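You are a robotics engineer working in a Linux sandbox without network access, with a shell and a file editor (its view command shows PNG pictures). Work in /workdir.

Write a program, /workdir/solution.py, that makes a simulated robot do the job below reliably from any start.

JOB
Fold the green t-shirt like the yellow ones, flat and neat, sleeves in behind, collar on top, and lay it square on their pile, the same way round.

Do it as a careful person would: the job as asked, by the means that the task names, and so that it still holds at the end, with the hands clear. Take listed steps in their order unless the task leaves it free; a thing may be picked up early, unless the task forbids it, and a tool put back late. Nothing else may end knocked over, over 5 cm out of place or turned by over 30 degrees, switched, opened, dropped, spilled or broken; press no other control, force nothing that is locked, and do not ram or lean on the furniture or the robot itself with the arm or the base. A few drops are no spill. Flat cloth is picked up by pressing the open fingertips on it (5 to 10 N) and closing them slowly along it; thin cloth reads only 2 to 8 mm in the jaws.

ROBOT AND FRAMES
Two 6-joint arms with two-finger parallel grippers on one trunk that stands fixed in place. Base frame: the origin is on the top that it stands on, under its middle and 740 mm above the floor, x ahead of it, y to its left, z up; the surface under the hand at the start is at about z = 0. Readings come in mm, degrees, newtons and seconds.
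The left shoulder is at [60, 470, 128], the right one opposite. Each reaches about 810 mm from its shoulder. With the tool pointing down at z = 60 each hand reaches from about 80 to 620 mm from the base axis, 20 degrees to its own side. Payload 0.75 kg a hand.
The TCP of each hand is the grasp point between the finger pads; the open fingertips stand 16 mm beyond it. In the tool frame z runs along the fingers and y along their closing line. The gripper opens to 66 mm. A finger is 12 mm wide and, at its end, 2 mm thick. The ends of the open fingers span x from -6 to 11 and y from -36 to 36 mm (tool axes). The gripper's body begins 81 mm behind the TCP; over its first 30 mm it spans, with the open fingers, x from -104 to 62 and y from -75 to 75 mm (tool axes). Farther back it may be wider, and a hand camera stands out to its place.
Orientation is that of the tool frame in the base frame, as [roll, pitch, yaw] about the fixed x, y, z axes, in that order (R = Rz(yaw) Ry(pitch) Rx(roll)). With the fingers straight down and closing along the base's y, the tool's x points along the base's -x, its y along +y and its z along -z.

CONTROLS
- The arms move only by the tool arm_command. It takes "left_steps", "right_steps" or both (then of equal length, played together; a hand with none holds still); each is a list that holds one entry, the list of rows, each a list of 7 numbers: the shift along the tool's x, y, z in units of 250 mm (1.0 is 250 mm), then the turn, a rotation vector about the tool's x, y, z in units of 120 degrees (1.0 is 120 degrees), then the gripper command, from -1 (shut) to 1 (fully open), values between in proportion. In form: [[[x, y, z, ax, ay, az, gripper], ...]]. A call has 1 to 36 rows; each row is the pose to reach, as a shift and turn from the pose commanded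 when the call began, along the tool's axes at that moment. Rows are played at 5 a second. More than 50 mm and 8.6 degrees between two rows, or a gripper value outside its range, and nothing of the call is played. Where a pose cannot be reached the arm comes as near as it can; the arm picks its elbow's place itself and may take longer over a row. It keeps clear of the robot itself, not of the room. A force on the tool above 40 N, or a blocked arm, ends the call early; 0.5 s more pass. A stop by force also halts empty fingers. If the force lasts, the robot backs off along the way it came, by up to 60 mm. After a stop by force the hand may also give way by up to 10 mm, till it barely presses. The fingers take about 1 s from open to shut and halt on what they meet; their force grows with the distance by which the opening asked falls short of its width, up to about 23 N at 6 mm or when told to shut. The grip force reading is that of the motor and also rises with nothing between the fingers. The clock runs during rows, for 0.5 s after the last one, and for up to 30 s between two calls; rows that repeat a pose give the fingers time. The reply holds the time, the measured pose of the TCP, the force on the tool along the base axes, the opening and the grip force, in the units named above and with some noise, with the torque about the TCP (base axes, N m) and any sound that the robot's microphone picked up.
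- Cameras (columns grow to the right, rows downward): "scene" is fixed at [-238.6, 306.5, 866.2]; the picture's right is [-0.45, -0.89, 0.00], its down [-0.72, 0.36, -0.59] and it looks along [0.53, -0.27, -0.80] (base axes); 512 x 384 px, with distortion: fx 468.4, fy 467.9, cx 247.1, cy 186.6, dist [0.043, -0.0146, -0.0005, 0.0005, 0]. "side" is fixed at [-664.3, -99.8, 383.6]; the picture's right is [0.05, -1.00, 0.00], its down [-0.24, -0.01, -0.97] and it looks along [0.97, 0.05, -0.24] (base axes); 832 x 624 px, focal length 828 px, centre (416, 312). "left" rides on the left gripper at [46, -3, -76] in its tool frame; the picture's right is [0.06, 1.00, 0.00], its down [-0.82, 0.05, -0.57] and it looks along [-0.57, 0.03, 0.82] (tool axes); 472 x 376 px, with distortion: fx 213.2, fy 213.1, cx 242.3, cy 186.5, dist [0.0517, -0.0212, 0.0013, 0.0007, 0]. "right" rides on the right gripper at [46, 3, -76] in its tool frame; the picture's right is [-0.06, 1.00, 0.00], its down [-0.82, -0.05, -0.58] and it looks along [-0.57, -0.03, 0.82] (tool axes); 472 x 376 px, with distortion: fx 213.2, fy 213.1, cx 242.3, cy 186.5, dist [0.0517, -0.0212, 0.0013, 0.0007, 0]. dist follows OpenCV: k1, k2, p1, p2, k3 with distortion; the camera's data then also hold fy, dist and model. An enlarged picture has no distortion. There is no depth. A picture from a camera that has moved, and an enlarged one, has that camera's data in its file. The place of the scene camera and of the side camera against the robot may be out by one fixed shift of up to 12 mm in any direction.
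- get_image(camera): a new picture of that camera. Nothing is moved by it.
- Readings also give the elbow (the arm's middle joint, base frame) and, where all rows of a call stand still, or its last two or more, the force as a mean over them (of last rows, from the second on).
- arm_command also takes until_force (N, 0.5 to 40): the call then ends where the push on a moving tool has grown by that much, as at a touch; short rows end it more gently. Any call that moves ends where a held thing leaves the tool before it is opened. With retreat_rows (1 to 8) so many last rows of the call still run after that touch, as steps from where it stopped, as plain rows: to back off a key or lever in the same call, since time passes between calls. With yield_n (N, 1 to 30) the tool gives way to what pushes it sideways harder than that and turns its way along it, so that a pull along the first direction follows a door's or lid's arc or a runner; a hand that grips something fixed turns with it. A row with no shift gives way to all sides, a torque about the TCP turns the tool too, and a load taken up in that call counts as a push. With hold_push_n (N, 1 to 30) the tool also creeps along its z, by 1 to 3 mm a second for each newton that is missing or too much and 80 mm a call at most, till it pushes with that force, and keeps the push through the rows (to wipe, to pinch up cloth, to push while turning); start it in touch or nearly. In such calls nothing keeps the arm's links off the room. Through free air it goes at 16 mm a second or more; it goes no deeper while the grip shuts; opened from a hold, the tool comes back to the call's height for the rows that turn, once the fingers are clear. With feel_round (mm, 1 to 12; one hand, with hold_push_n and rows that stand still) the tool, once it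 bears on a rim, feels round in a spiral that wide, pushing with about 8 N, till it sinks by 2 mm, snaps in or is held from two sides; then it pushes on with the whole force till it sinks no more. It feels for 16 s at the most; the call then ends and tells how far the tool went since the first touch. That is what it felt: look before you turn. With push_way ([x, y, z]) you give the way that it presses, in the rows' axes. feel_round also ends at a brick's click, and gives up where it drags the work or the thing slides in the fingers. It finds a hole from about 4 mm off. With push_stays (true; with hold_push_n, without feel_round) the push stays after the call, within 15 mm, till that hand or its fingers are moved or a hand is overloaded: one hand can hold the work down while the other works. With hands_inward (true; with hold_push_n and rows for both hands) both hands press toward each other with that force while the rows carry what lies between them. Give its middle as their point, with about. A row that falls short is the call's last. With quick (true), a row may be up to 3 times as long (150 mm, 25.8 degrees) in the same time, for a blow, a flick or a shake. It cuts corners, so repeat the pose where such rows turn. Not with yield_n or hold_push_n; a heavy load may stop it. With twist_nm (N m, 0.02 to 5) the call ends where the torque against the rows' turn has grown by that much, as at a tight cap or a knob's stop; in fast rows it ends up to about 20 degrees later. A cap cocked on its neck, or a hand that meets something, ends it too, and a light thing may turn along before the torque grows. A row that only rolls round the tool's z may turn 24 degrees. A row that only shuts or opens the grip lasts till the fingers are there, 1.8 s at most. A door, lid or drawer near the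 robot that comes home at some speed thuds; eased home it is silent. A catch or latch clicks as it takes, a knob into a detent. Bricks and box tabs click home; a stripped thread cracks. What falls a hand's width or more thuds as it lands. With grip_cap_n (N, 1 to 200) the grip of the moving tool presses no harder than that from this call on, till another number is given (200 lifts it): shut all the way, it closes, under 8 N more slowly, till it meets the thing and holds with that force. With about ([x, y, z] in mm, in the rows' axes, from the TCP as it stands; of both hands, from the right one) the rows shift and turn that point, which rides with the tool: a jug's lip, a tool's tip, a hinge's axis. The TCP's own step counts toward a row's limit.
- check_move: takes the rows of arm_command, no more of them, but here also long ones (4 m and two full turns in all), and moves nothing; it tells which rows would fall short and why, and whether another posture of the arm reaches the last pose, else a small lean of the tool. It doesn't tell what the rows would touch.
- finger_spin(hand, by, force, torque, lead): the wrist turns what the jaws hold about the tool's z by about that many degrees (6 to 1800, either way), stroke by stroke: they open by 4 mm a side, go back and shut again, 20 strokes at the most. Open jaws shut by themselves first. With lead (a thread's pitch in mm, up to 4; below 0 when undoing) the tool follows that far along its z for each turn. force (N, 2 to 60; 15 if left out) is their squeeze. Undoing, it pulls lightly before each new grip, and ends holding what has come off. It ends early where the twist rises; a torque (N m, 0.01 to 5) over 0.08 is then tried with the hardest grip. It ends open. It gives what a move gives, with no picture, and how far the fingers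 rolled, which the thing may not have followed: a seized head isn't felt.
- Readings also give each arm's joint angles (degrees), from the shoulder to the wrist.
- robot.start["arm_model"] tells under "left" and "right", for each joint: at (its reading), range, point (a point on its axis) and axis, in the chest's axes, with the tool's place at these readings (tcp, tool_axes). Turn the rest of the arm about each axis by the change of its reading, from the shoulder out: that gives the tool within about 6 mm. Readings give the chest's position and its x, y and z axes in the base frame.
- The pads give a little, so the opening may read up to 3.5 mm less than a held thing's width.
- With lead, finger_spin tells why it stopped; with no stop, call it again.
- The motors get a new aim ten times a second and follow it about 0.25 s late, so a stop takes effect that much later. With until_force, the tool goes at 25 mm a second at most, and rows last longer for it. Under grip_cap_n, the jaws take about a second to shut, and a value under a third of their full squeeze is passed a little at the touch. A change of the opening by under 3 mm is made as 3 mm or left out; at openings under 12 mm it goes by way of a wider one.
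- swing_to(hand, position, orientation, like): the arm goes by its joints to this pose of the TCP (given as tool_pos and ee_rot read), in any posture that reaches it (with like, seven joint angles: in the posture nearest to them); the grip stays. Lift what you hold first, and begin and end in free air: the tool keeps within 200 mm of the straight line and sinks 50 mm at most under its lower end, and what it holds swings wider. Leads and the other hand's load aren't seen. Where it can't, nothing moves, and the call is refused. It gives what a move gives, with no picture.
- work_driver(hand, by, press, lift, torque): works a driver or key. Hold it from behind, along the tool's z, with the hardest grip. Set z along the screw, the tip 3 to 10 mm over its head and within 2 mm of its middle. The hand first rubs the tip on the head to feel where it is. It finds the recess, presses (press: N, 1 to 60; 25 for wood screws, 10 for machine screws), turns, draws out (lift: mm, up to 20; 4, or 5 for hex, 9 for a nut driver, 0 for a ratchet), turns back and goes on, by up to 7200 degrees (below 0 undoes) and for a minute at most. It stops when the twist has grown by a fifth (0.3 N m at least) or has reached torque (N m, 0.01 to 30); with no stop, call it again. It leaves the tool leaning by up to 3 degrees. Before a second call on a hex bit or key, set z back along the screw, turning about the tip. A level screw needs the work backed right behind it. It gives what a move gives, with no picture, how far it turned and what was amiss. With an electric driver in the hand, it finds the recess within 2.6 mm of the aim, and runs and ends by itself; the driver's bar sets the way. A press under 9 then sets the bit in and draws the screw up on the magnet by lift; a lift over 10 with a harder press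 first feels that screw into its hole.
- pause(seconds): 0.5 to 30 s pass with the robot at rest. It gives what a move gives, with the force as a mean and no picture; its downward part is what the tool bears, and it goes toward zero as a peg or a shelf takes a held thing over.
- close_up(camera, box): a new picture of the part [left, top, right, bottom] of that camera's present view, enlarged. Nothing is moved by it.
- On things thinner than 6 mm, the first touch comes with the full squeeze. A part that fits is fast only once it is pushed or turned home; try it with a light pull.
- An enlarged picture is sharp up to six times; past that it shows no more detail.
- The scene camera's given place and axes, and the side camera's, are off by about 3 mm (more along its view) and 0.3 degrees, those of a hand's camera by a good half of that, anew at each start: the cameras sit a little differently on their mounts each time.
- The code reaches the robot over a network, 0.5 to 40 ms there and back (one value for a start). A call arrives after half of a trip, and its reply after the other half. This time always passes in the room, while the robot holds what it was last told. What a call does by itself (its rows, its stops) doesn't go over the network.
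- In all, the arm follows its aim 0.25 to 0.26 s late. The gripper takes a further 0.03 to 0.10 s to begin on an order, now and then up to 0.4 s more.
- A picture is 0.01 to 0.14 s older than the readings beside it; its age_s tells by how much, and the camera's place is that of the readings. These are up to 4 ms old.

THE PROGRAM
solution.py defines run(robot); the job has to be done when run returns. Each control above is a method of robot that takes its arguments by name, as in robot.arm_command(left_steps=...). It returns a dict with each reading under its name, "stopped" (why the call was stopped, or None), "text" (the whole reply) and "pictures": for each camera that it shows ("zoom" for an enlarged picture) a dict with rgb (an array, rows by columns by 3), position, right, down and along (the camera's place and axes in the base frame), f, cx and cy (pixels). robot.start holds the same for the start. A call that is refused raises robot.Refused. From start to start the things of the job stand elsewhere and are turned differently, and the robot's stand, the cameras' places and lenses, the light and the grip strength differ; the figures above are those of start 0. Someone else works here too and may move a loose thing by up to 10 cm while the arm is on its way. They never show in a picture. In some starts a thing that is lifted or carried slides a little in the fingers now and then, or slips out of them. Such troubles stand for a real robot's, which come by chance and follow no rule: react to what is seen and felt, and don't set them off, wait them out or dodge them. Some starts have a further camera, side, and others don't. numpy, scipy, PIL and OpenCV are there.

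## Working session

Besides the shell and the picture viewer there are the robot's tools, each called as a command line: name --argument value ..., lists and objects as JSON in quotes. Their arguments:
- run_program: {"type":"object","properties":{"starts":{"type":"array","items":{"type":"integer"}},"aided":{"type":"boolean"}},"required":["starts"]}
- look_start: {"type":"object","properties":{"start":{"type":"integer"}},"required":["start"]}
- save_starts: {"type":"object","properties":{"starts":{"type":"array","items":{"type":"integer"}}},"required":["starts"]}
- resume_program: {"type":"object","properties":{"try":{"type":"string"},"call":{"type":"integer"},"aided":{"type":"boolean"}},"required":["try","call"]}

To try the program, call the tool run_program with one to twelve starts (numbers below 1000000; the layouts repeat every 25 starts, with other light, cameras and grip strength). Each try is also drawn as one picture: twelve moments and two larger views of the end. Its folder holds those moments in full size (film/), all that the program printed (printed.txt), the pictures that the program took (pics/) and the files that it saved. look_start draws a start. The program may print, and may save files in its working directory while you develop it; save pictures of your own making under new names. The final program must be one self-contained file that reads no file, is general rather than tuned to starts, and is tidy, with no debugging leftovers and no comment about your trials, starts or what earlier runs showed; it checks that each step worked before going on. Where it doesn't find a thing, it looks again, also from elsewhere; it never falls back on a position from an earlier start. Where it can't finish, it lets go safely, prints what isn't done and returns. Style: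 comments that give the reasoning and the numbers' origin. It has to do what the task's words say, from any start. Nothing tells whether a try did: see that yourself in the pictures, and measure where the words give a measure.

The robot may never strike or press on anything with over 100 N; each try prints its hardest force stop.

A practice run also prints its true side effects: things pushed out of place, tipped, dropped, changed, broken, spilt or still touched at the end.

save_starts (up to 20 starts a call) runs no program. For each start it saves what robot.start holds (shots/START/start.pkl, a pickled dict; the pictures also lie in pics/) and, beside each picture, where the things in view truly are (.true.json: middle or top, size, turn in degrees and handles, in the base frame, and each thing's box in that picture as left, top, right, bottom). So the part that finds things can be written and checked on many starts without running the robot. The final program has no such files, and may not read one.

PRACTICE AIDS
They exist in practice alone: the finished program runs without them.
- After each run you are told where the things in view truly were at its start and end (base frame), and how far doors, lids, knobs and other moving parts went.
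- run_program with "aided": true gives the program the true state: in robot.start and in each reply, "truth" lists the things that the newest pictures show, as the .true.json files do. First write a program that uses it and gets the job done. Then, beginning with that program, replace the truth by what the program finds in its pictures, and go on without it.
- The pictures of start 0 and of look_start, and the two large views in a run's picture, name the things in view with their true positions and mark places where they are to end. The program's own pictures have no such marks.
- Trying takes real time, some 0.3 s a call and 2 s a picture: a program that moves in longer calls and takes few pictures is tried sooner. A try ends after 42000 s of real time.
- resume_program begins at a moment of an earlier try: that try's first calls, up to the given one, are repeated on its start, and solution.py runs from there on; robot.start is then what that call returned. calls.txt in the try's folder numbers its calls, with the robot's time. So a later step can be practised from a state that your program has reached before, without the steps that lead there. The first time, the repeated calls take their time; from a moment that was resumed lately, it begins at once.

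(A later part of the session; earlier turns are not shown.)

View /workdir/view/a.png

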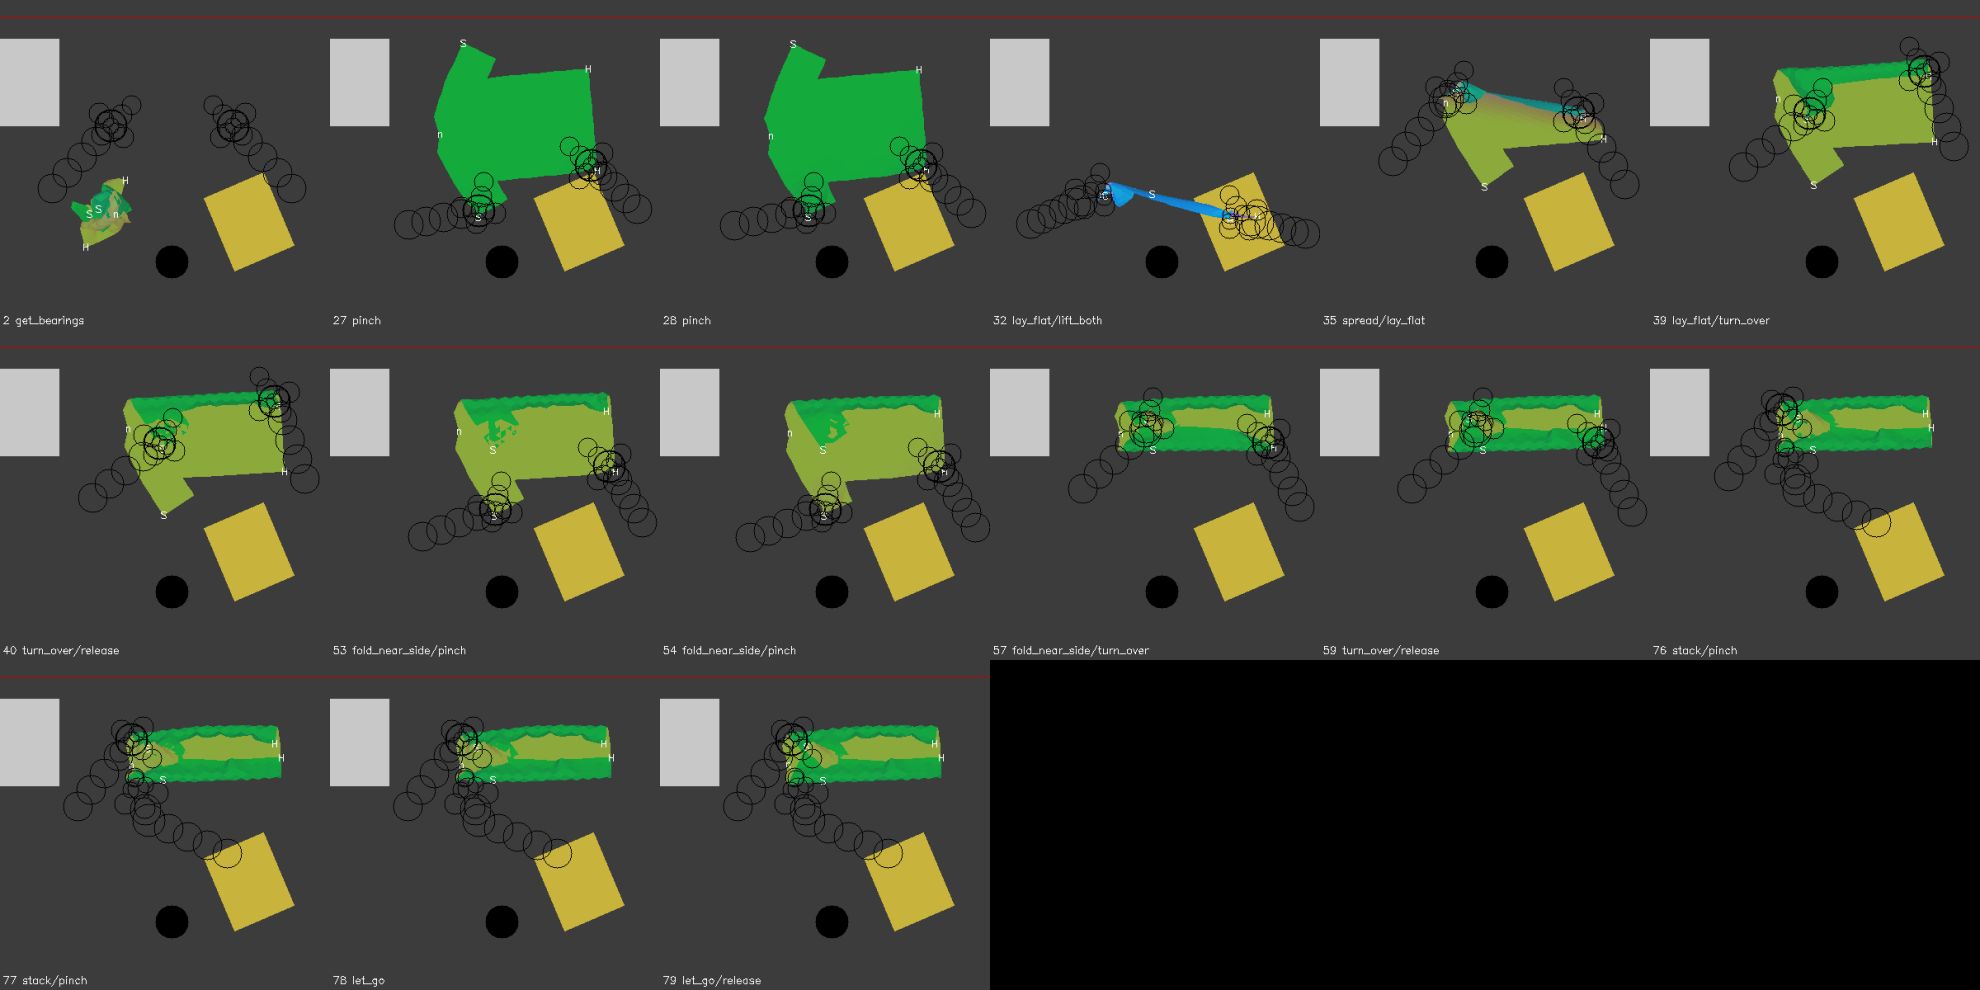

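```bash
cd /workdir; ls; wc -l src/*.py dev/*.py tools/*.py; cat src/a_head.py src/c_arms.py
```

```text
dev
exp
pics
runs
shots
solution.py
src
start0
tools
view
   44 src/a_head.py
   73 src/b_kin.py
  126 src/c_arms.py
  161 src/d_view.py
  169 src/e_see.py
   75 src/f_room.py
  153 src/g_skills.py
   73 src/h_shirt.py
  277 src/i_job.py
   24 dev/aided1.py
   78 dev/hooks.py
   77 tools/ba.py
    5 tools/build.py
   31 tools/cam.py
    3 tools/colours.py
   30 tools/dry.py
    4 tools/lib.py
   17 tools/montage.py
   11 tools/rec.py
   47 tools/sfm.py
   13 tools/shots.py
  121 tools/sim.py
    7 tools/truth.py
 1619 total
"""Fold the green t-shirt like the yellow ones and lay it on their pile.

Units: mm, degrees, base frame.
"""
import itertools

import cv2
import numpy as np
from scipy import ndimage, optimize, special
from scipy.spatial.transform import Rotation as Rot

HANDS = ('left', 'right')
SIDE = {'left': 1, 'right': -1}


class Setback(Exception):
    """A step did not work; the shirt has to be looked at anew."""


def unit(degrees):
    return np.array([np.cos(np.radians(degrees)), np.sin(np.radians(degrees))])


def heading(v):
    return float(np.degrees(np.arctan2(v[1], v[0])))


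def wrap(degrees, period=360):
    return (degrees + period / 2) % period - period / 2


def norm(v):
    return np.linalg.norm(v, axis=-1)


def at(xy, z):
    return np.array([xy[0], xy[1], z], float)


def placed(points, origin, turn):
    """Plane points, turned about zero and then shifted to origin."""
    c, s = unit(turn)
    return np.asarray(points, float) @ np.array([[c, s], [-s, c]]) + origin


# -------------------------------------------------------------------- moving
class Pose:
    """Where a hand's fingertips are to be, its yaw and lean (see tool_axes), and its opening."""

    def __init__(self, tip, yaw, lean=0., opening=OPEN):
        self.tip, self.yaw, self.lean, self.opening = np.array(tip, float), yaw, lean, opening

    def but(self, **changes):
        return Pose(**{**vars(self), **changes})

    def moved(self, xy=(0, 0), z=0., **changes):
        return self.but(tip=self.tip + at(xy, z), **changes)

    def toward(self, other, part):
        return Pose(**{k: v + (vars(other)[k] - v) * part for k, v in vars(self).items()})


class Arms:
    """Moves the hands through poses of the base frame and keeps track of what was commanded."""

    def __init__(self, robot):
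        self.robot, self.reading = robot, robot.start
        self.offsets, self.room = {h: np.zeros(6) for h in HANDS}, None
        self.commanded = {h: self.read_pose(h) for h in HANDS}
        self.pose = {h: Pose(self.tip(h), heading(-self.commanded[h][1][:2, 0]), 0., self.width(h))
                     for h in HANDS}

    def read_pose(self, hand):
        return (np.array(self.reading[hand + '_tool_pos'], float),
                Rot.from_euler('xyz', self.reading[hand + '_ee_rot'], degrees=True).as_matrix())

    def tip(self, hand):
        """Where the fingertips truly are: the reading, corrected by the joints' offsets."""
        q = joint_angles(hand, self.reading)
        tcp, axes = forward(hand, q + self.offsets[hand])
        return self.read_pose(hand)[0] + tcp - forward(hand, q)[0] + FINGERTIP * axes[:, 2]

    def width(self, hand):
        return self.reading[hand + '_gripper_width']

    def holds(self, hand):
        """Empty jaws shut to 0.0; the thinnest pinch of cloth reads over a millimetre."""
        return self.pose[hand].opening == 0 and self.width(hand) > 0.6

    def body(self, hand):
        return body(hand, joint_angles(hand, self.reading) + self.offsets[hand])

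    def clearance(self, bodies):
        gaps = [self.room.clearance(balls) for balls in bodies.values()] if self.room else []
        return min([gap_between(*bodies.values())] + gaps)

    def joints_for(self, hand, pose, most_tilt=130):
        """Joint readings for a pose. High or far poses are reached by tilting the tool outward."""
        upright, across = tool_axes(pose.yaw, pose.lean), at(unit(azimuth(hand, pose.tip) - 90), 0)
        swing = turned(np.eye(3), 3 * across)
        axes = upright
        for _ in range(0, most_tilt + 1, 3):
            q = inverse(hand, pose.tip - FINGERTIP * axes[:, 2], axes)
            if q is not None and in_reach(q - self.offsets[hand]):
                return q - self.offsets[hand]
            axes = swing @ axes
        return None

    def move(self, *legs, step=45.):
        """Go through the legs (hand -> Pose; 'step' -> mm a row) on straight lines, both hands at once."""
        hands = [h for h in HANDS if any(h in leg for leg in legs)]
        now, aims = dict(self.pose), []
        for leg in legs:
            end = {h: leg.get(h, now[h]) for h in hands}
            count = max(max(norm(end[h].tip - now[h].tip) / leg.get('step', step),
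                            np.hypot(end[h].yaw - now[h].yaw, end[h].lean - now[h].lean) / 7.5)
                        for h in hands)
            count = max(int(np.ceil(count)), 1)
            aims += [{h: now[h].toward(end[h], k / count) for h in hands} for k in range(1, count + 1)]
            now = end
        rows = self.rows_for(aims)
        for first in range(0, len(rows), 36):
            self.play(rows[first:first + 36])

    def rows_for(self, aims):
        """hand -> (TCP, axes, Pose) for each row, with rows added where a step would be too long."""
        rows, last = [], dict(self.commanded)
        bodies = {h: self.body(h) for h in HANDS}
        # A hand that is already too close to something may still move away from it.
        least = min(self.clearance(bodies) - 5, -5)
        for aim in aims:
            goal = {}
            for hand, pose in aim.items():
                q = self.joints_for(hand, pose)
                if q is None:
                    raise Setback(f'the {hand} hand cannot reach {pose.tip.round()}')
                goal[hand], bodies[hand] = forward(hand, q), body(hand, q + self.offsets[hand])
            if self.clearance(bodies) < least:
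                raise Setback('the way of a hand is not free')
            shift = {h: goal[h][0] - last[h][0] for h in aim}
            turn = {h: Rot.from_matrix(goal[h][1] @ last[h][1].T).as_rotvec(degrees=True) for h in aim}
            count = 1 + int(max(max(norm(shift[h]) / 49.5, norm(turn[h]) / 8.5) for h in aim))
            for part in np.arange(1, count + 1) / count:
                rows.append({h: (last[h][0] + part * shift[h], turned(last[h][1], part * turn[h]), aim[h])
                             for h in aim})
            last = goal
        return rows

    def play(self, rows):
        steps = {}
        for hand in rows[0]:
            origin, frame = self.commanded[hand]
            steps[hand + '_steps'] = [[
                [*map(float, frame.T @ (pos - origin) / 250),
                 *map(float, Rot.from_matrix(frame.T @ axes).as_rotvec(degrees=True) / 120),
                 float(np.clip(2 * pose.opening / OPEN - 1, -1, 1))]
                for pos, axes, pose in (row[hand] for row in rows)]]
        self.reading = self.robot.arm_command(**steps)
        # Lag and friction leave a hand up to 30 mm off its aim; more than that is a row that fell short.
        short = ('out of reach' in self.reading['text']
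                 or max(norm(self.read_pose(h)[0] - rows[-1][h][0]) for h in rows[0]) > 45)
        if not (self.reading['stopped'] or short):
            for hand, (pos, axes, pose) in rows[-1].items():
                self.commanded[hand], self.pose[hand] = (pos, axes), pose
            return
        reached = min(rows, key=lambda row: sum(norm(self.read_pose(h)[0] - row[h][0]) for h in row))
        for hand in reached:
            self.commanded[hand] = self.read_pose(hand)
            self.pose[hand] = reached[hand][2].but(tip=self.tip(hand))
        raise Setback(self.reading['stopped'] or 'a hand fell short of its aim')
```

```bash
cd /workdir; cat src/i_job.py
```

```text
# ------------------------------------------------------------------- the job
L, R = HANDS
HIGH = 545.        # the shirt hangs free from any of its points
DIAGONAL = 485.    # sleeve to sleeve is 495 mm, less two insets, plus 20 that friction keeps back
SLANT = 17.
TAPER = 7.         # the folded strip is this much narrower a side at the hem, which is to be hidden
LOOP = 6.          # cloth that the round of a fold takes up


class Folder(Skills):
    """The steps of the job. Each ends in a state that it has checked, or raises Setback."""

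    def hang(self):
        """How far the shirt hangs down from the left hand, as the right hand's camera sees it."""
        view, tip = self.pictures(R)[0], self.arms.tip(L)
        grid = plane(0, np.arange(-150, 150, 3), np.arange(-80, tip[2] - 200, 3))
        heights = grid[0, :, 2].copy()
        grid[..., :2] = placed(grid[..., :2], tip[:2], heading(tip - view.pos))
        rgb, seen = view.sample(grid)
        cloth = largest((greenness(rgb) > 0) & seen).any(0)
        # Seen from above, the near side of the bundle seems some 25 mm lower than it is.
        return min(tip[2] - heights[cloth].min() - 25, SLEEVE[1] * 2 + 5) if cloth.any() else 200.

    def trail(self):
        """Let the shirt hang from the left hand, then draw its lowest end out on the table."""
        tail, turn = self.room.place(
            np.array([(-40, -70), (320, -70), (320, 70), (-40, 70)]),
            [(L, (0, 0), 590), (R, (0, 0), 620), (L, (320, 0), 620)], range(90, 181, 15))
        top = Pose(at(tail - 20 * unit(turn), HIGH), azimuth(L, tail), 0, 0)
        self.arms.move({L: self.arms.pose[L].moved(z=150)}, *[{L: top}] * 3)
        self.check_grip(L)
        hang = self.hang()
        touching = top.but(tip=at(top.tip, min(hang + 20, HIGH)))
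        self.arms.move({L: touching}, {'step': 35, L: touching.moved(265 * unit(turn), -175)})
        return hang, tail, turn

    def take_far_corners(self):
        """End with two far-apart corners in the hands.

        Wherever a shirt is held, a corner hangs lowest; from a corner, it is an opposite one.
        """
        mask = self.survey()
        if not mask.any():
            raise Setback('the shirt is not in view')
        # A heap, which covers a quarter of what the flat shirt does, is taken by its upper folds.
        self.pinch({L: middle_of}, OPEN, above=18. * (mask.sum() * CELL ** 2 < 45000))
        for lift in range(4):
            hang, tail, turn = self.trail()
            lowest = corner_toward(turn + 180, tail, 200)
            if lift > 0 and hang > 440:
                self.views = self.pictures(R)
                return self.pinch({R: lowest})
            held = self.arms.pose[L]
            self.arms.move({L: held.moved(0.2 * held.tip[2] * unit(turn), 50 - held.tip[2])})
            self.release(L)
            self.survey()
            self.pinch({L: lowest})
        raise Setback('no corner of the shirt was found')

    def landing(self, points, height, turn=None):
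        """Poses in which both hands can set their cloth down at these points without twisting it."""
        now = self.arms.pose
        if turn is None:
            turn = wrap(heading(points[L] - points[R]) - heading(now[L].tip - now[R].tip))
        return self.poses_for({h: (at(points[h], height), now[h].yaw + turn) for h in HANDS}, 0)

    def lift_both(self, aims):
        """Take both hands up to the aims, rising first so that the cloth is not dragged over things."""
        half = {h: self.arms.pose[h].toward(aims[h], .35) for h in HANDS}
        half = {h: p.but(tip=at(p.tip, max(p.tip[2], .7 * aims[h].tip[2]))) for h, p in half.items()}
        self.arms.move(half, aims, aims, aims)
        self.check_grip(*HANDS)

    def lay_taut(self):
        """Stretch the shirt between the hands and lay it down moving away from the robot."""
        half = np.array([(0, 250), (-230, 170), (-330, 130)])
        ends = {h: np.array([0, SIDE[h] * DIAGONAL / 2]) for h in HANDS}
        lie = Lie(*self.room.place(
            np.vstack([half, half[::-1] * FAR]),
            [(L, ends[L], 680), (R, ends[R], 680), (L, (-310, -125), 660), (R, (-320, 130), 680)],
            range(-30, 31, 5)))
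        down = self.landing({h: lie.world(ends[h]) for h in HANDS}, 15)

        def short_of(distance, height):
            return {h: p.moved(-distance * unit(lie.turn), height - 15, lean=p.lean * (1 - distance / 400))
                    for h, p in down.items()}

        # The shirt hangs 335 mm deep. The hands keep a little ahead of it, so that it lands taut.
        self.lift_both(short_of(385, 385))
        self.arms.move({'step': 35, **short_of(130, 190)}, {'step': 35, **down})
        self.check_grip(*HANDS)
        return lie

    def classify(self, lie, mask):
        points = lie.own(spots(mask))
        left, right = (-points[side * points[:, 1] > 105, 0].min(initial=0) for side in (1, -1))
        return left, right

    def take_one_side(self):
        """From far corners to a sleeve in the left hand and the hem corner below it in the right one.

        Laid down by a diagonal, the shirt reaches deepest near the hem's end, with the other
        sleeve's tip; laid down by both sleeves, it reaches as deep at both ends, with the hem.
        """
        for _ in range(2):
            lie = self.lay_taut()
            self.release(L)
            left, right = self.classify(lie, self.survey())
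            near = {h: corner_toward(lie.turn + 180 - 40 * SIDE[h], lie.world((-300, SIDE[h] * 130)), 150)
                    for h in HANDS}
            if max(left, right) < 240:
                break
            if right > left + 45:
                return self.pinch({L: near[R]})
            if left > right + 45:
                self.pinch({L: near[L]})
                continue
            self.release(R)
            self.rest(R)
            sleeve = corner_toward(lie.turn + 80, lie.world((0, DIAGONAL / 2)), 80)
            return self.pinch({L: sleeve, R: near[L]})
        raise Setback('the corners of the shirt could not be told apart')

    def fold_line(self, side):
        """Two points of the outer edge of a side's fold, at the hem and at the shoulder."""
        edge = self.room.pile.width / 2
        return np.array([(0, side * (edge - TAPER)), (SHOULDER_SEAM[0], side * edge)])

    def flap(self, hand, side, line):
        """For a held point: its foot on the fold line, and the step from there out to the point."""
        point, way = HELD[hand] * (1, side), (line[1] - line[0]) / norm(line[1] - line[0])
        foot = line[0] + (point - line[0]) @ way * way
        return foot, point - foot

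    def turn_over(self, lie, side, line, arc, turn=None):
        """Carry a side over its fold line through the points arc, and let go.

        The points are (outward, up) in parts of the flap's width; all lie inside the circle that the
        flap could swing on, so that the shirt under it is not pulled along.
        """
        flaps = {h: self.flap(h, side, line) for h in HANDS}
        down = self.landing({h: lie.world(foot - out * (1 - LOOP / norm(out)))
                             for h, (foot, out) in flaps.items()}, 4 * CLOTH, turn)
        legs = [{h: self.arms.pose[h].toward(down[h], (n + 1) / (len(arc) + 1)).but(
                    tip=at(lie.world(foot + outward * out), 3 * CLOTH + up * norm(out)))
                 for h, (foot, out) in flaps.items()} for n, (outward, up) in enumerate(arc)]
        self.arms.move(*({'step': 28, **leg} for leg in legs + [down]))
        self.check_grip(*HANDS)
        self.release(*HANDS)

    def lay_flat(self):
        """Lay the shirt down flat by one side, and fold that side back before letting go."""
        edge = self.room.pile.width / 2
        footprint = np.vstack([HALF_OUTLINE[1:], COLLAR_TIP * FAR, self.fold_line(-1)[::-1]])
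        visits = [(h, (HELD[h][0], b), 690) for h in HANDS for b in (-edge - 10, HELD[h][1])]
        visits += [(h, (COLLAR_TIP[0] - 25, SIDE[h] * (20 - edge)), 690) for h in HANDS]
        lie = Lie(*self.room.place(footprint, visits, range(85, 131, 5)))
        over = self.landing({h: lie.world((HELD[h][0], -edge)) for h in HANDS}, 60)

        def touching(point, lead):
            """The hands' poses while the shirt meets the table along a line through point."""
            up = unit(90 - SLANT)
            hanging = {h: (point - HELD[h] * FAR) @ up for h in HANDS}
            return {h: over[h].but(tip=at(lie.world(HELD[h] * FAR + (hanging[h] - lead) * up), hanging[h]),
                                   lean=0) for h in HANDS}

        # The near sleeve lands first and is dragged a little, so that it trails and is not tucked under.
        self.lift_both(touching(SLEEVE + (0, 20), -5))
        self.arms.move({'step': 30, **touching(HEM - (0, 30), 40)})
        self.turn_over(lie, -1, self.fold_line(-1), [(.12, .9), (-.6, .6)], 0)
        return lie

    def near_side(self, lie):
        return {h: corner_toward(lie.turn + OUTWARD[h], lie.world(HELD[h]), 90) for h in HANDS}

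    def inspect_flat(self, lie):
        """Find the shirt's lie from its outline."""
        mask = self.survey()
        rim = along(np.vstack([(0, -60), HALF_OUTLINE[1:], COLLAR_TIP * FAR]))
        lie, misses = lie.fitted(mask, rim)
        self.views += self.look_at(L, lie.world(NAPE - (35, 0)), 230)
        return lie, misses

    def spread(self):
        """End with the shirt flat on its face and its far side folded in."""
        for _ in range(3):
            lie, misses = self.inspect_flat(self.lay_flat())
            if self.lies_well(lie, misses):
                return lie
            # Taken by its near side and laid down again, the shirt is turned over.
            self.pinch(self.near_side(lie))
        raise Setback('the shirt would not lie flat on its face')

    def lies_well(self, lie, misses):
        return True

    def fold_near_side(self, lie):
        self.pinch(self.near_side(lie))
        self.turn_over(lie, 1, self.fold_line(1), [(.6, .55), (0, .8), (-.6, .6)], 0)
        mask = self.survey()
        stations = np.arange(20., SHOULDER_SEAM[0], 10)
        low, high = lie.edges(mask, stations)
        slope, offset = np.polyfit(stations, (low + high) / 2, 1)
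        return Lie(lie.world((0, offset)), lie.turn + np.degrees(np.arctan(slope)))

    def find_pile(self):
        """Look at the pile again from above: it may have been moved."""
        pile = self.room.pile
        views = [view for end in (-1, 1)
                 for view in self.look_at(R, pile.middle + end * 50 * unit(azimuth(R, pile.middle)), 400)]
        self.room.pile = Pile(views + self.pictures('scene'), pile)
        self.room.update([])
        self.rest(R)

    def stack(self, lie):
        """Take the strip by its shoulders, lay its hem half on the pile and the collar half over that."""
        self.find_pile()
        pile = self.room.pile

        def shoulder(hand):
            def find(mask):
                edge = np.median(lie.edges(mask, np.arange(340., 390, 10))[hand == R])
                line = np.c_[np.arange(330., 480), np.full(150, edge + SIDE[hand] * 20)]
                on = lookup(np.float32(mask), lie.world(line)) > .5
                if not on.any():
                    raise Setback('the shoulders of the shirt are not where they should be')
                return lie.world(line[on][-1] - (12, 0)), lie.turn + 90 * SIDE[hand]
            return find

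        self.pinch({h: shoulder(h) for h in HANDS}, either_way=False)
        hang, apart = COLLAR_TIP[0] - 22, norm(self.arms.tip(L) - self.arms.tip(R)) / 2
        collar = Lie(pile.middle + pile.length / 2 * unit(pile.heading), pile.heading)
        down = self.landing({h: collar.world((-22, SIDE[h] * apart)) for h in HANDS}, pile.top + 7 * CLOTH,
                            wrap(pile.heading + 180 - lie.turn))

        def over(distance, height):
            return {h: p.but(tip=at(collar.world((distance, SIDE[h] * apart)), height))
                    for h, p in down.items()}

        free = hang + 15
        ahead = next((d for d in range(90, -40, -10) if all(
            self.arms.joints_for(h, p, 110) is not None for h, p in over(d, free).items())), -40)
        self.lift_both(over(ahead, free))
        self.arms.move({'step': 25, **over(-75, free)})
        self.arms.move({'step': 28, **over(-pile.length - 10, pile.top + pile.length)})
        self.arms.move({'step': 28, **over(-.4 * pile.length, pile.top + .62 * pile.length)},
                       {'step': 22, **down})
        self.check_grip(*HANDS)
        self.release(*HANDS)

    def let_go(self):
        """Lower whatever is held before opening, and take the hands away."""
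        holding = {h: self.arms.pose[h] for h in HANDS if self.arms.pose[h].opening == 0}
        if holding:
            self.arms.move({h: p.but(tip=at(p.tip, min(p.tip[2], 110))) for h, p in holding.items()})
            self.release(*holding)
        self.rest(*HANDS)


def run(robot):
    folder = Folder(robot)
    folder.get_bearings()
    for attempt in range(ATTEMPTS):
        try:
            folder.take_far_corners()
            folder.take_one_side()
            folder.stack(folder.fold_near_side(folder.spread()))
            folder.survey()
            return
        except Setback as setback:
            print(f'Setback: {setback}')
            folder.let_go()


ATTEMPTS = 2
```

```bash
cd /workdir; cat src/f_room.py src/g_skills.py
```

```text
# ------------------------------------------------------------------ the room
# Balls (x, y, z, radius in the tool frame) that hold fingers, rail, camera, bracket and wrist.
BALLS = np.array([(0, 0, -8, 24), (0, 22, -48, 24), (0, -22, -48, 24), (0, 48, -100, 30),
                  (0, -48, -100, 30), (36, 0, -100, 32), (-40, 0, -100, 32), (-80, 0, -100, 28),
                  (0, 0, -150, 45), (0, 0, -200, 48)], float)
POST, ARM_FOOT, BASKET_RIM = 50., 115., 75.    # radii and a height, as the cameras show them


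def body(hand, q):
    """Middles and radii of the balls round a hand and its forearm at the joint angles q."""
    tcp, axes = forward(hand, q)
    wrist, along = tcp - HAND * axes[:, 2], (rot_z(q[0]) @ rot_y(q[1] + q[2]))[:, 2]
    forearm = wrist - np.outer((60, 120, 180, 240), along)
    return np.vstack([tcp + BALLS[:, :3] @ axes.T, forearm]), np.r_[BALLS[:, 3], [42] * 4]


def gap_between(one, other):
    return (norm(one[0][:, None] - other[0]) - one[1][:, None] - other[1]).min()


class Room:
    """What the shirt and the hands must keep clear of: wall, basket, pile and the robot's feet."""

    def __init__(self, views):
        self.far, self.pile = far_edge(views), Pile(views)
        self.to_basket = np.full((len(MAP_X), len(MAP_Y)), 1000.)
        self.update(views)

    def update(self, views):
        """Find the basket in these views, and map the free part of the table anew."""
        ahead = (abs(MAP_X - (self.far + 150) / 2) < (self.far - 150) / 2)[:, None]
        pale = np.uint8((fuse(views, paleness, BASKET_RIM - 20) > .3) & ahead)
        patch = largest(cv2.morphologyEx(pale, cv2.MORPH_CLOSE, np.ones((9, 9), np.uint8)), 21)
        if patch.any():
            self.to_basket = signed_distance(filled(cv2.convexHull(np.float32(spots(patch)))[:, 0]))
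        table = plane(MAP_X, MAP_Y, 0)[..., :2]
        self.to_pile = signed_distance(filled(self.pile.outline(4)))
        self.free = np.min([self.to_basket, self.to_pile, self.far - table[..., 0], norm(table) - POST]
                           + [norm(table - SHOULDER[h][:2]) - ARM_FOOT for h in HANDS], 0)

    def ground(self, xy):
        """Height of what the cloth lies on at this point."""
        return self.pile.top if lookup(self.to_pile, [xy])[0] < 0 else 0.

    def clearance(self, balls):
        """How far a body keeps off wall, basket and post, and all but its fingers off pile and table."""
        middles, radii = balls
        xy, z = middles[:, :2], middles[:, 2]
        solid = np.min([self.far + 12 - xy[:, 0], np.maximum(lookup(self.to_basket, xy), z - BASKET_RIM),
                        np.maximum(norm(xy) - POST, z - 130)], 0)
        below = np.minimum(np.maximum(lookup(self.to_pile, xy), z - self.pile.top), z)
        return min((solid - radii).min(), (below - radii)[3:].min())

    def place(self, outline, visits, headings):
        """Origin and heading that give an outline the most room, with its visits in reach.

        A visit is a hand, a point in the outline's frame and that hand's reach there.
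        """
        rim = np.vstack([np.linspace(a, b, int(norm(b - a) / 30) + 1, endpoint=False)
                         for a, b in zip(outline, np.roll(outline, -1, 0))])
        origins = plane(np.arange(150, self.far, 7.5), np.arange(-400, 400, 7.5), 0)[..., :2].reshape(-1, 2)
        options = []
        for turn in headings:
            margins = [lookup(self.free, origins[:, None] + placed(rim, 0, turn)).min(1)]
            for hand, point, reach in visits:
                spot = origins + placed(point, 0, turn)
                # Cloth may brush a thing but a hand must get there: its margins count double.
                margins += [2 * (reach - norm(spot - SHOULDER[hand][:2])), 2 * (self.far - 55 - spot[:, 0]),
                            2 * (lookup(self.to_basket, spot) - 50)]
            score = -special.logsumexp(-np.array(margins) / 10, axis=0)    # a soft minimum
            options.append((score.max(), turn, score.argmax()))
        _, turn, best = max(options)
        return origins[best].astype(float), turn


# -------------------------------------------------------------------- skills
# Fingertips (x, y, z), yaw and lean of the right hand; the left one mirrors it. The tour shows
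# wall and table from varied wrist angles, for the calibration. From the first lookout a hand sees
# the table under it and, between its fingers, the middle; from the second it sees the middle whole.
TOUR = [(380, -170, 190, 45, 0), (330, -130, 160, 75, 20), (190, -210, 280, 140, 0),
        (190, -220, 290, 65, 0), (350, -300, 290, -5, 0), (340, -230, 300, 40, 0)]
LOOKOUTS = [(380, -300, 330, 90, 0), (380, -240, 350, 90, 22)]
CLOTH = 4.       # thickness of the shirt lying flat, back and front together
PRESS = 6.       # the arm gives about 1.5 N a mm, so aiming this far under the cloth presses with 9 N
JAWS = 40.       # opening for a pinch: it takes in a corner and little else


def mirrored(hand, x, y, z, yaw, lean):
    return Pose((x, -y * SIDE[hand], z), -yaw * SIDE[hand], lean)


def green_mask(views, height=CLOTH):
    return largest(fuse(views, greenness, height) > 0)


class Skills:
    """Looking, pinching and letting go."""

    def __init__(self, robot):
        self.robot, self.arms, self.errors = robot, Arms(robot), {}
        self.room, self.views = None, []

    def pictures(self, *cameras):
        views = []
        for camera in cameras:
            picture = self.robot.get_image(camera=camera)['pictures'][camera]
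            views.append(View(camera, picture, self.arms.reading))
            if camera in self.errors:
                views[-1].correct(self.errors[camera])
        return views

    def view_from(self, poses):
        """The still row at the end lets the arms settle: a picture is older than its readings."""
        self.arms.move(poses, poses)
        return self.pictures(*poses)

    def get_bearings(self):
        """Calibrate the hands and their cameras, and find wall, basket and pile."""
        views = []
        for stop in TOUR + LOOKOUTS:
            views += self.view_from({h: mirrored(h, *stop) for h in HANDS})
        views += self.pictures('scene')
        # The wall stands about a finger's width behind the table's edge.
        errors, agreeing = calibrate(views, far_edge(views) + 15)
        if agreeing < 100:
            raise Setback('the cameras do not agree with each other')
        self.errors = errors
        self.arms.offsets = {h: errors[h][6:] for h in HANDS}
        self.room = self.arms.room = Room(views)
        self.views = views

    def free_hands(self):
        return [h for h in HANDS if self.arms.pose[h].opening > 0]

    def rest(self, *hands):
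        """Send hands to their first lookout, rising first so that they brush nothing."""
        up = {h: self.arms.pose[h].moved(z=max(150 - self.arms.pose[h].tip[2], 0)) for h in hands}
        self.arms.move(up, {h: mirrored(h, *LOOKOUTS[0]) for h in hands})

    def survey(self):
        """Look at the table with the free hands; gives the map of the shirt."""
        hands = self.free_hands()
        self.rest(*hands)
        self.views = self.pictures('scene', *hands)
        self.views += self.view_from({h: mirrored(h, *LOOKOUTS[1]) for h in hands})
        return green_mask(self.views)

    def look_at(self, hand, xy, distance=330.):
        """A picture that has this point amid its clear band, as steep as the arm can make it."""
        yaw = azimuth(hand, xy)
        for lean in range(0, 60, 5):
            # The camera is 92 mm behind the fingertips and 46 mm beside them; the band
            # above the fingers has its middle 10 degrees ahead of the tool's axis.
            camera = at(xy, 0) - distance * tool_axes(yaw, lean + 10)[:, 2]
            pose = Pose(camera + tool_axes(yaw, lean) @ (-46, 0, 92), yaw, lean)
            if self.arms.joints_for(hand, pose, 0) is not None:
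                return self.view_from({hand: pose})
        return []

    def postures(self, hand, tip, yaw, opening, either_way):
        """Poses for the fingertips at tip, as (cost, pose, body), best first.

        The jaws should close across yaw. Leaning about their closing line keeps both tips on the
        cloth and adds reach; turning off yaw does too, and both make room for the other hand.
        """
        found, straight = [], azimuth(hand, tip)
        for turn in range(-180, 180, 15):
            off = wrap(turn, 180 if either_way else 360)
            twist = wrap(yaw + turn - straight)
            for lean in range(0, 60, 10):
                pose = Pose(tip, straight + twist, lean, opening)
                joints = [self.arms.joints_for(hand, pose.moved(z=z), 0) for z in (20, -10)]
                if abs(twist) < 150 and all(q is not None for q in joints):
                    balls = body(hand, joints[1] + self.arms.offsets[hand])
                    cost = (off / 30) ** 2 + (lean / 25) ** 2 + (twist / 110) ** 2
                    found.append((cost + max(12 - self.room.clearance(balls), 0), pose, balls))
        if not found:
            raise Setback(f'the {hand} hand cannot reach {np.round(tip)}')
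        return sorted(found, key=lambda option: option[0])[:40]

    def poses_for(self, aims, opening, either_way=False):
        """The best poses for aims (hand -> tip, yaw) that keep the two hands clear of each other."""
        options = [self.postures(h, *aims[h], opening, either_way) if h in aims
                   else [(0, None, self.arms.body(h))] for h in HANDS]
        pair = min(itertools.product(*options),
                   key=lambda p: p[0][0] + p[1][0] + max(18 - gap_between(p[0][2], p[1][2]), 0))
        return {h: option[1] for h, option in zip(HANDS, pair) if h in aims}

    def pinch(self, finders, opening=JAWS, above=0., either_way=True):
        """Pinch the cloth. A finder (one for each hand) gives a point and a yaw from the shirt's map."""
        arms = self.arms

        def aim():
            mask = green_mask(self.views)
            if not mask.any():
                raise Setback('the shirt is not in view')
            found = {h: find(mask) for h, find in finders.items()}
            return self.poses_for({h: (at(xy, self.room.ground(xy) + above), yaw)
                                   for h, (xy, yaw) in found.items()}, opening, either_way)

        # A last look from close by sharpens the aim, and shows if the shirt was moved meanwhile.
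        planned = aim()
        self.views += self.view_from({h: p.moved(-90 * np.tan(np.radians(p.lean)) * unit(p.yaw), 130,
                                                 opening=OPEN) for h, p in planned.items()})
        poses = aim()
        if any(norm(poses[h].tip - planned[h].tip) > 45 for h in poses):
            raise Setback('the shirt is not where it was')
        arms.move({h: p.moved(z=55) for h, p in poses.items()},
                  {'step': 20, **{h: p.moved(z=16) for h, p in poses.items()}})
        # Friction holds each hand some millimetres off its aim, and will do so again on the way down.
        poses = {h: p.moved(np.clip(p.tip - arms.tip(h), -8, 8)[:2], -2) for h, p in poses.items()}
        arms.move({'step': 9, **poses})
        poses = {h: p.but(tip=at(p.tip, arms.tip(h)[2] - PRESS)) for h, p in poses.items()}
        arms.move(poses, *({h: p.but(opening=opening * part) for h, p in poses.items()} for part in (.5, 0)))
        arms.move({'step': 15, **{h: arms.pose[h].moved(z=36) for h in poses}})
        self.check_grip(*poses)

    def check_grip(self, *hands):
        for hand in hands:
            if not self.arms.holds(hand):
                raise Setback(f'the {hand} hand has no cloth')

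    def release(self, *hands):
        """Open, and rise slowly at first so that the cloth drops off the fingers."""
        opened = {h: self.arms.pose[h].but(opening=max(JAWS, self.arms.pose[h].opening)) for h in hands}
        self.arms.move(opened, {'step': 20, **{h: p.moved(z=40) for h, p in opened.items()}})
```

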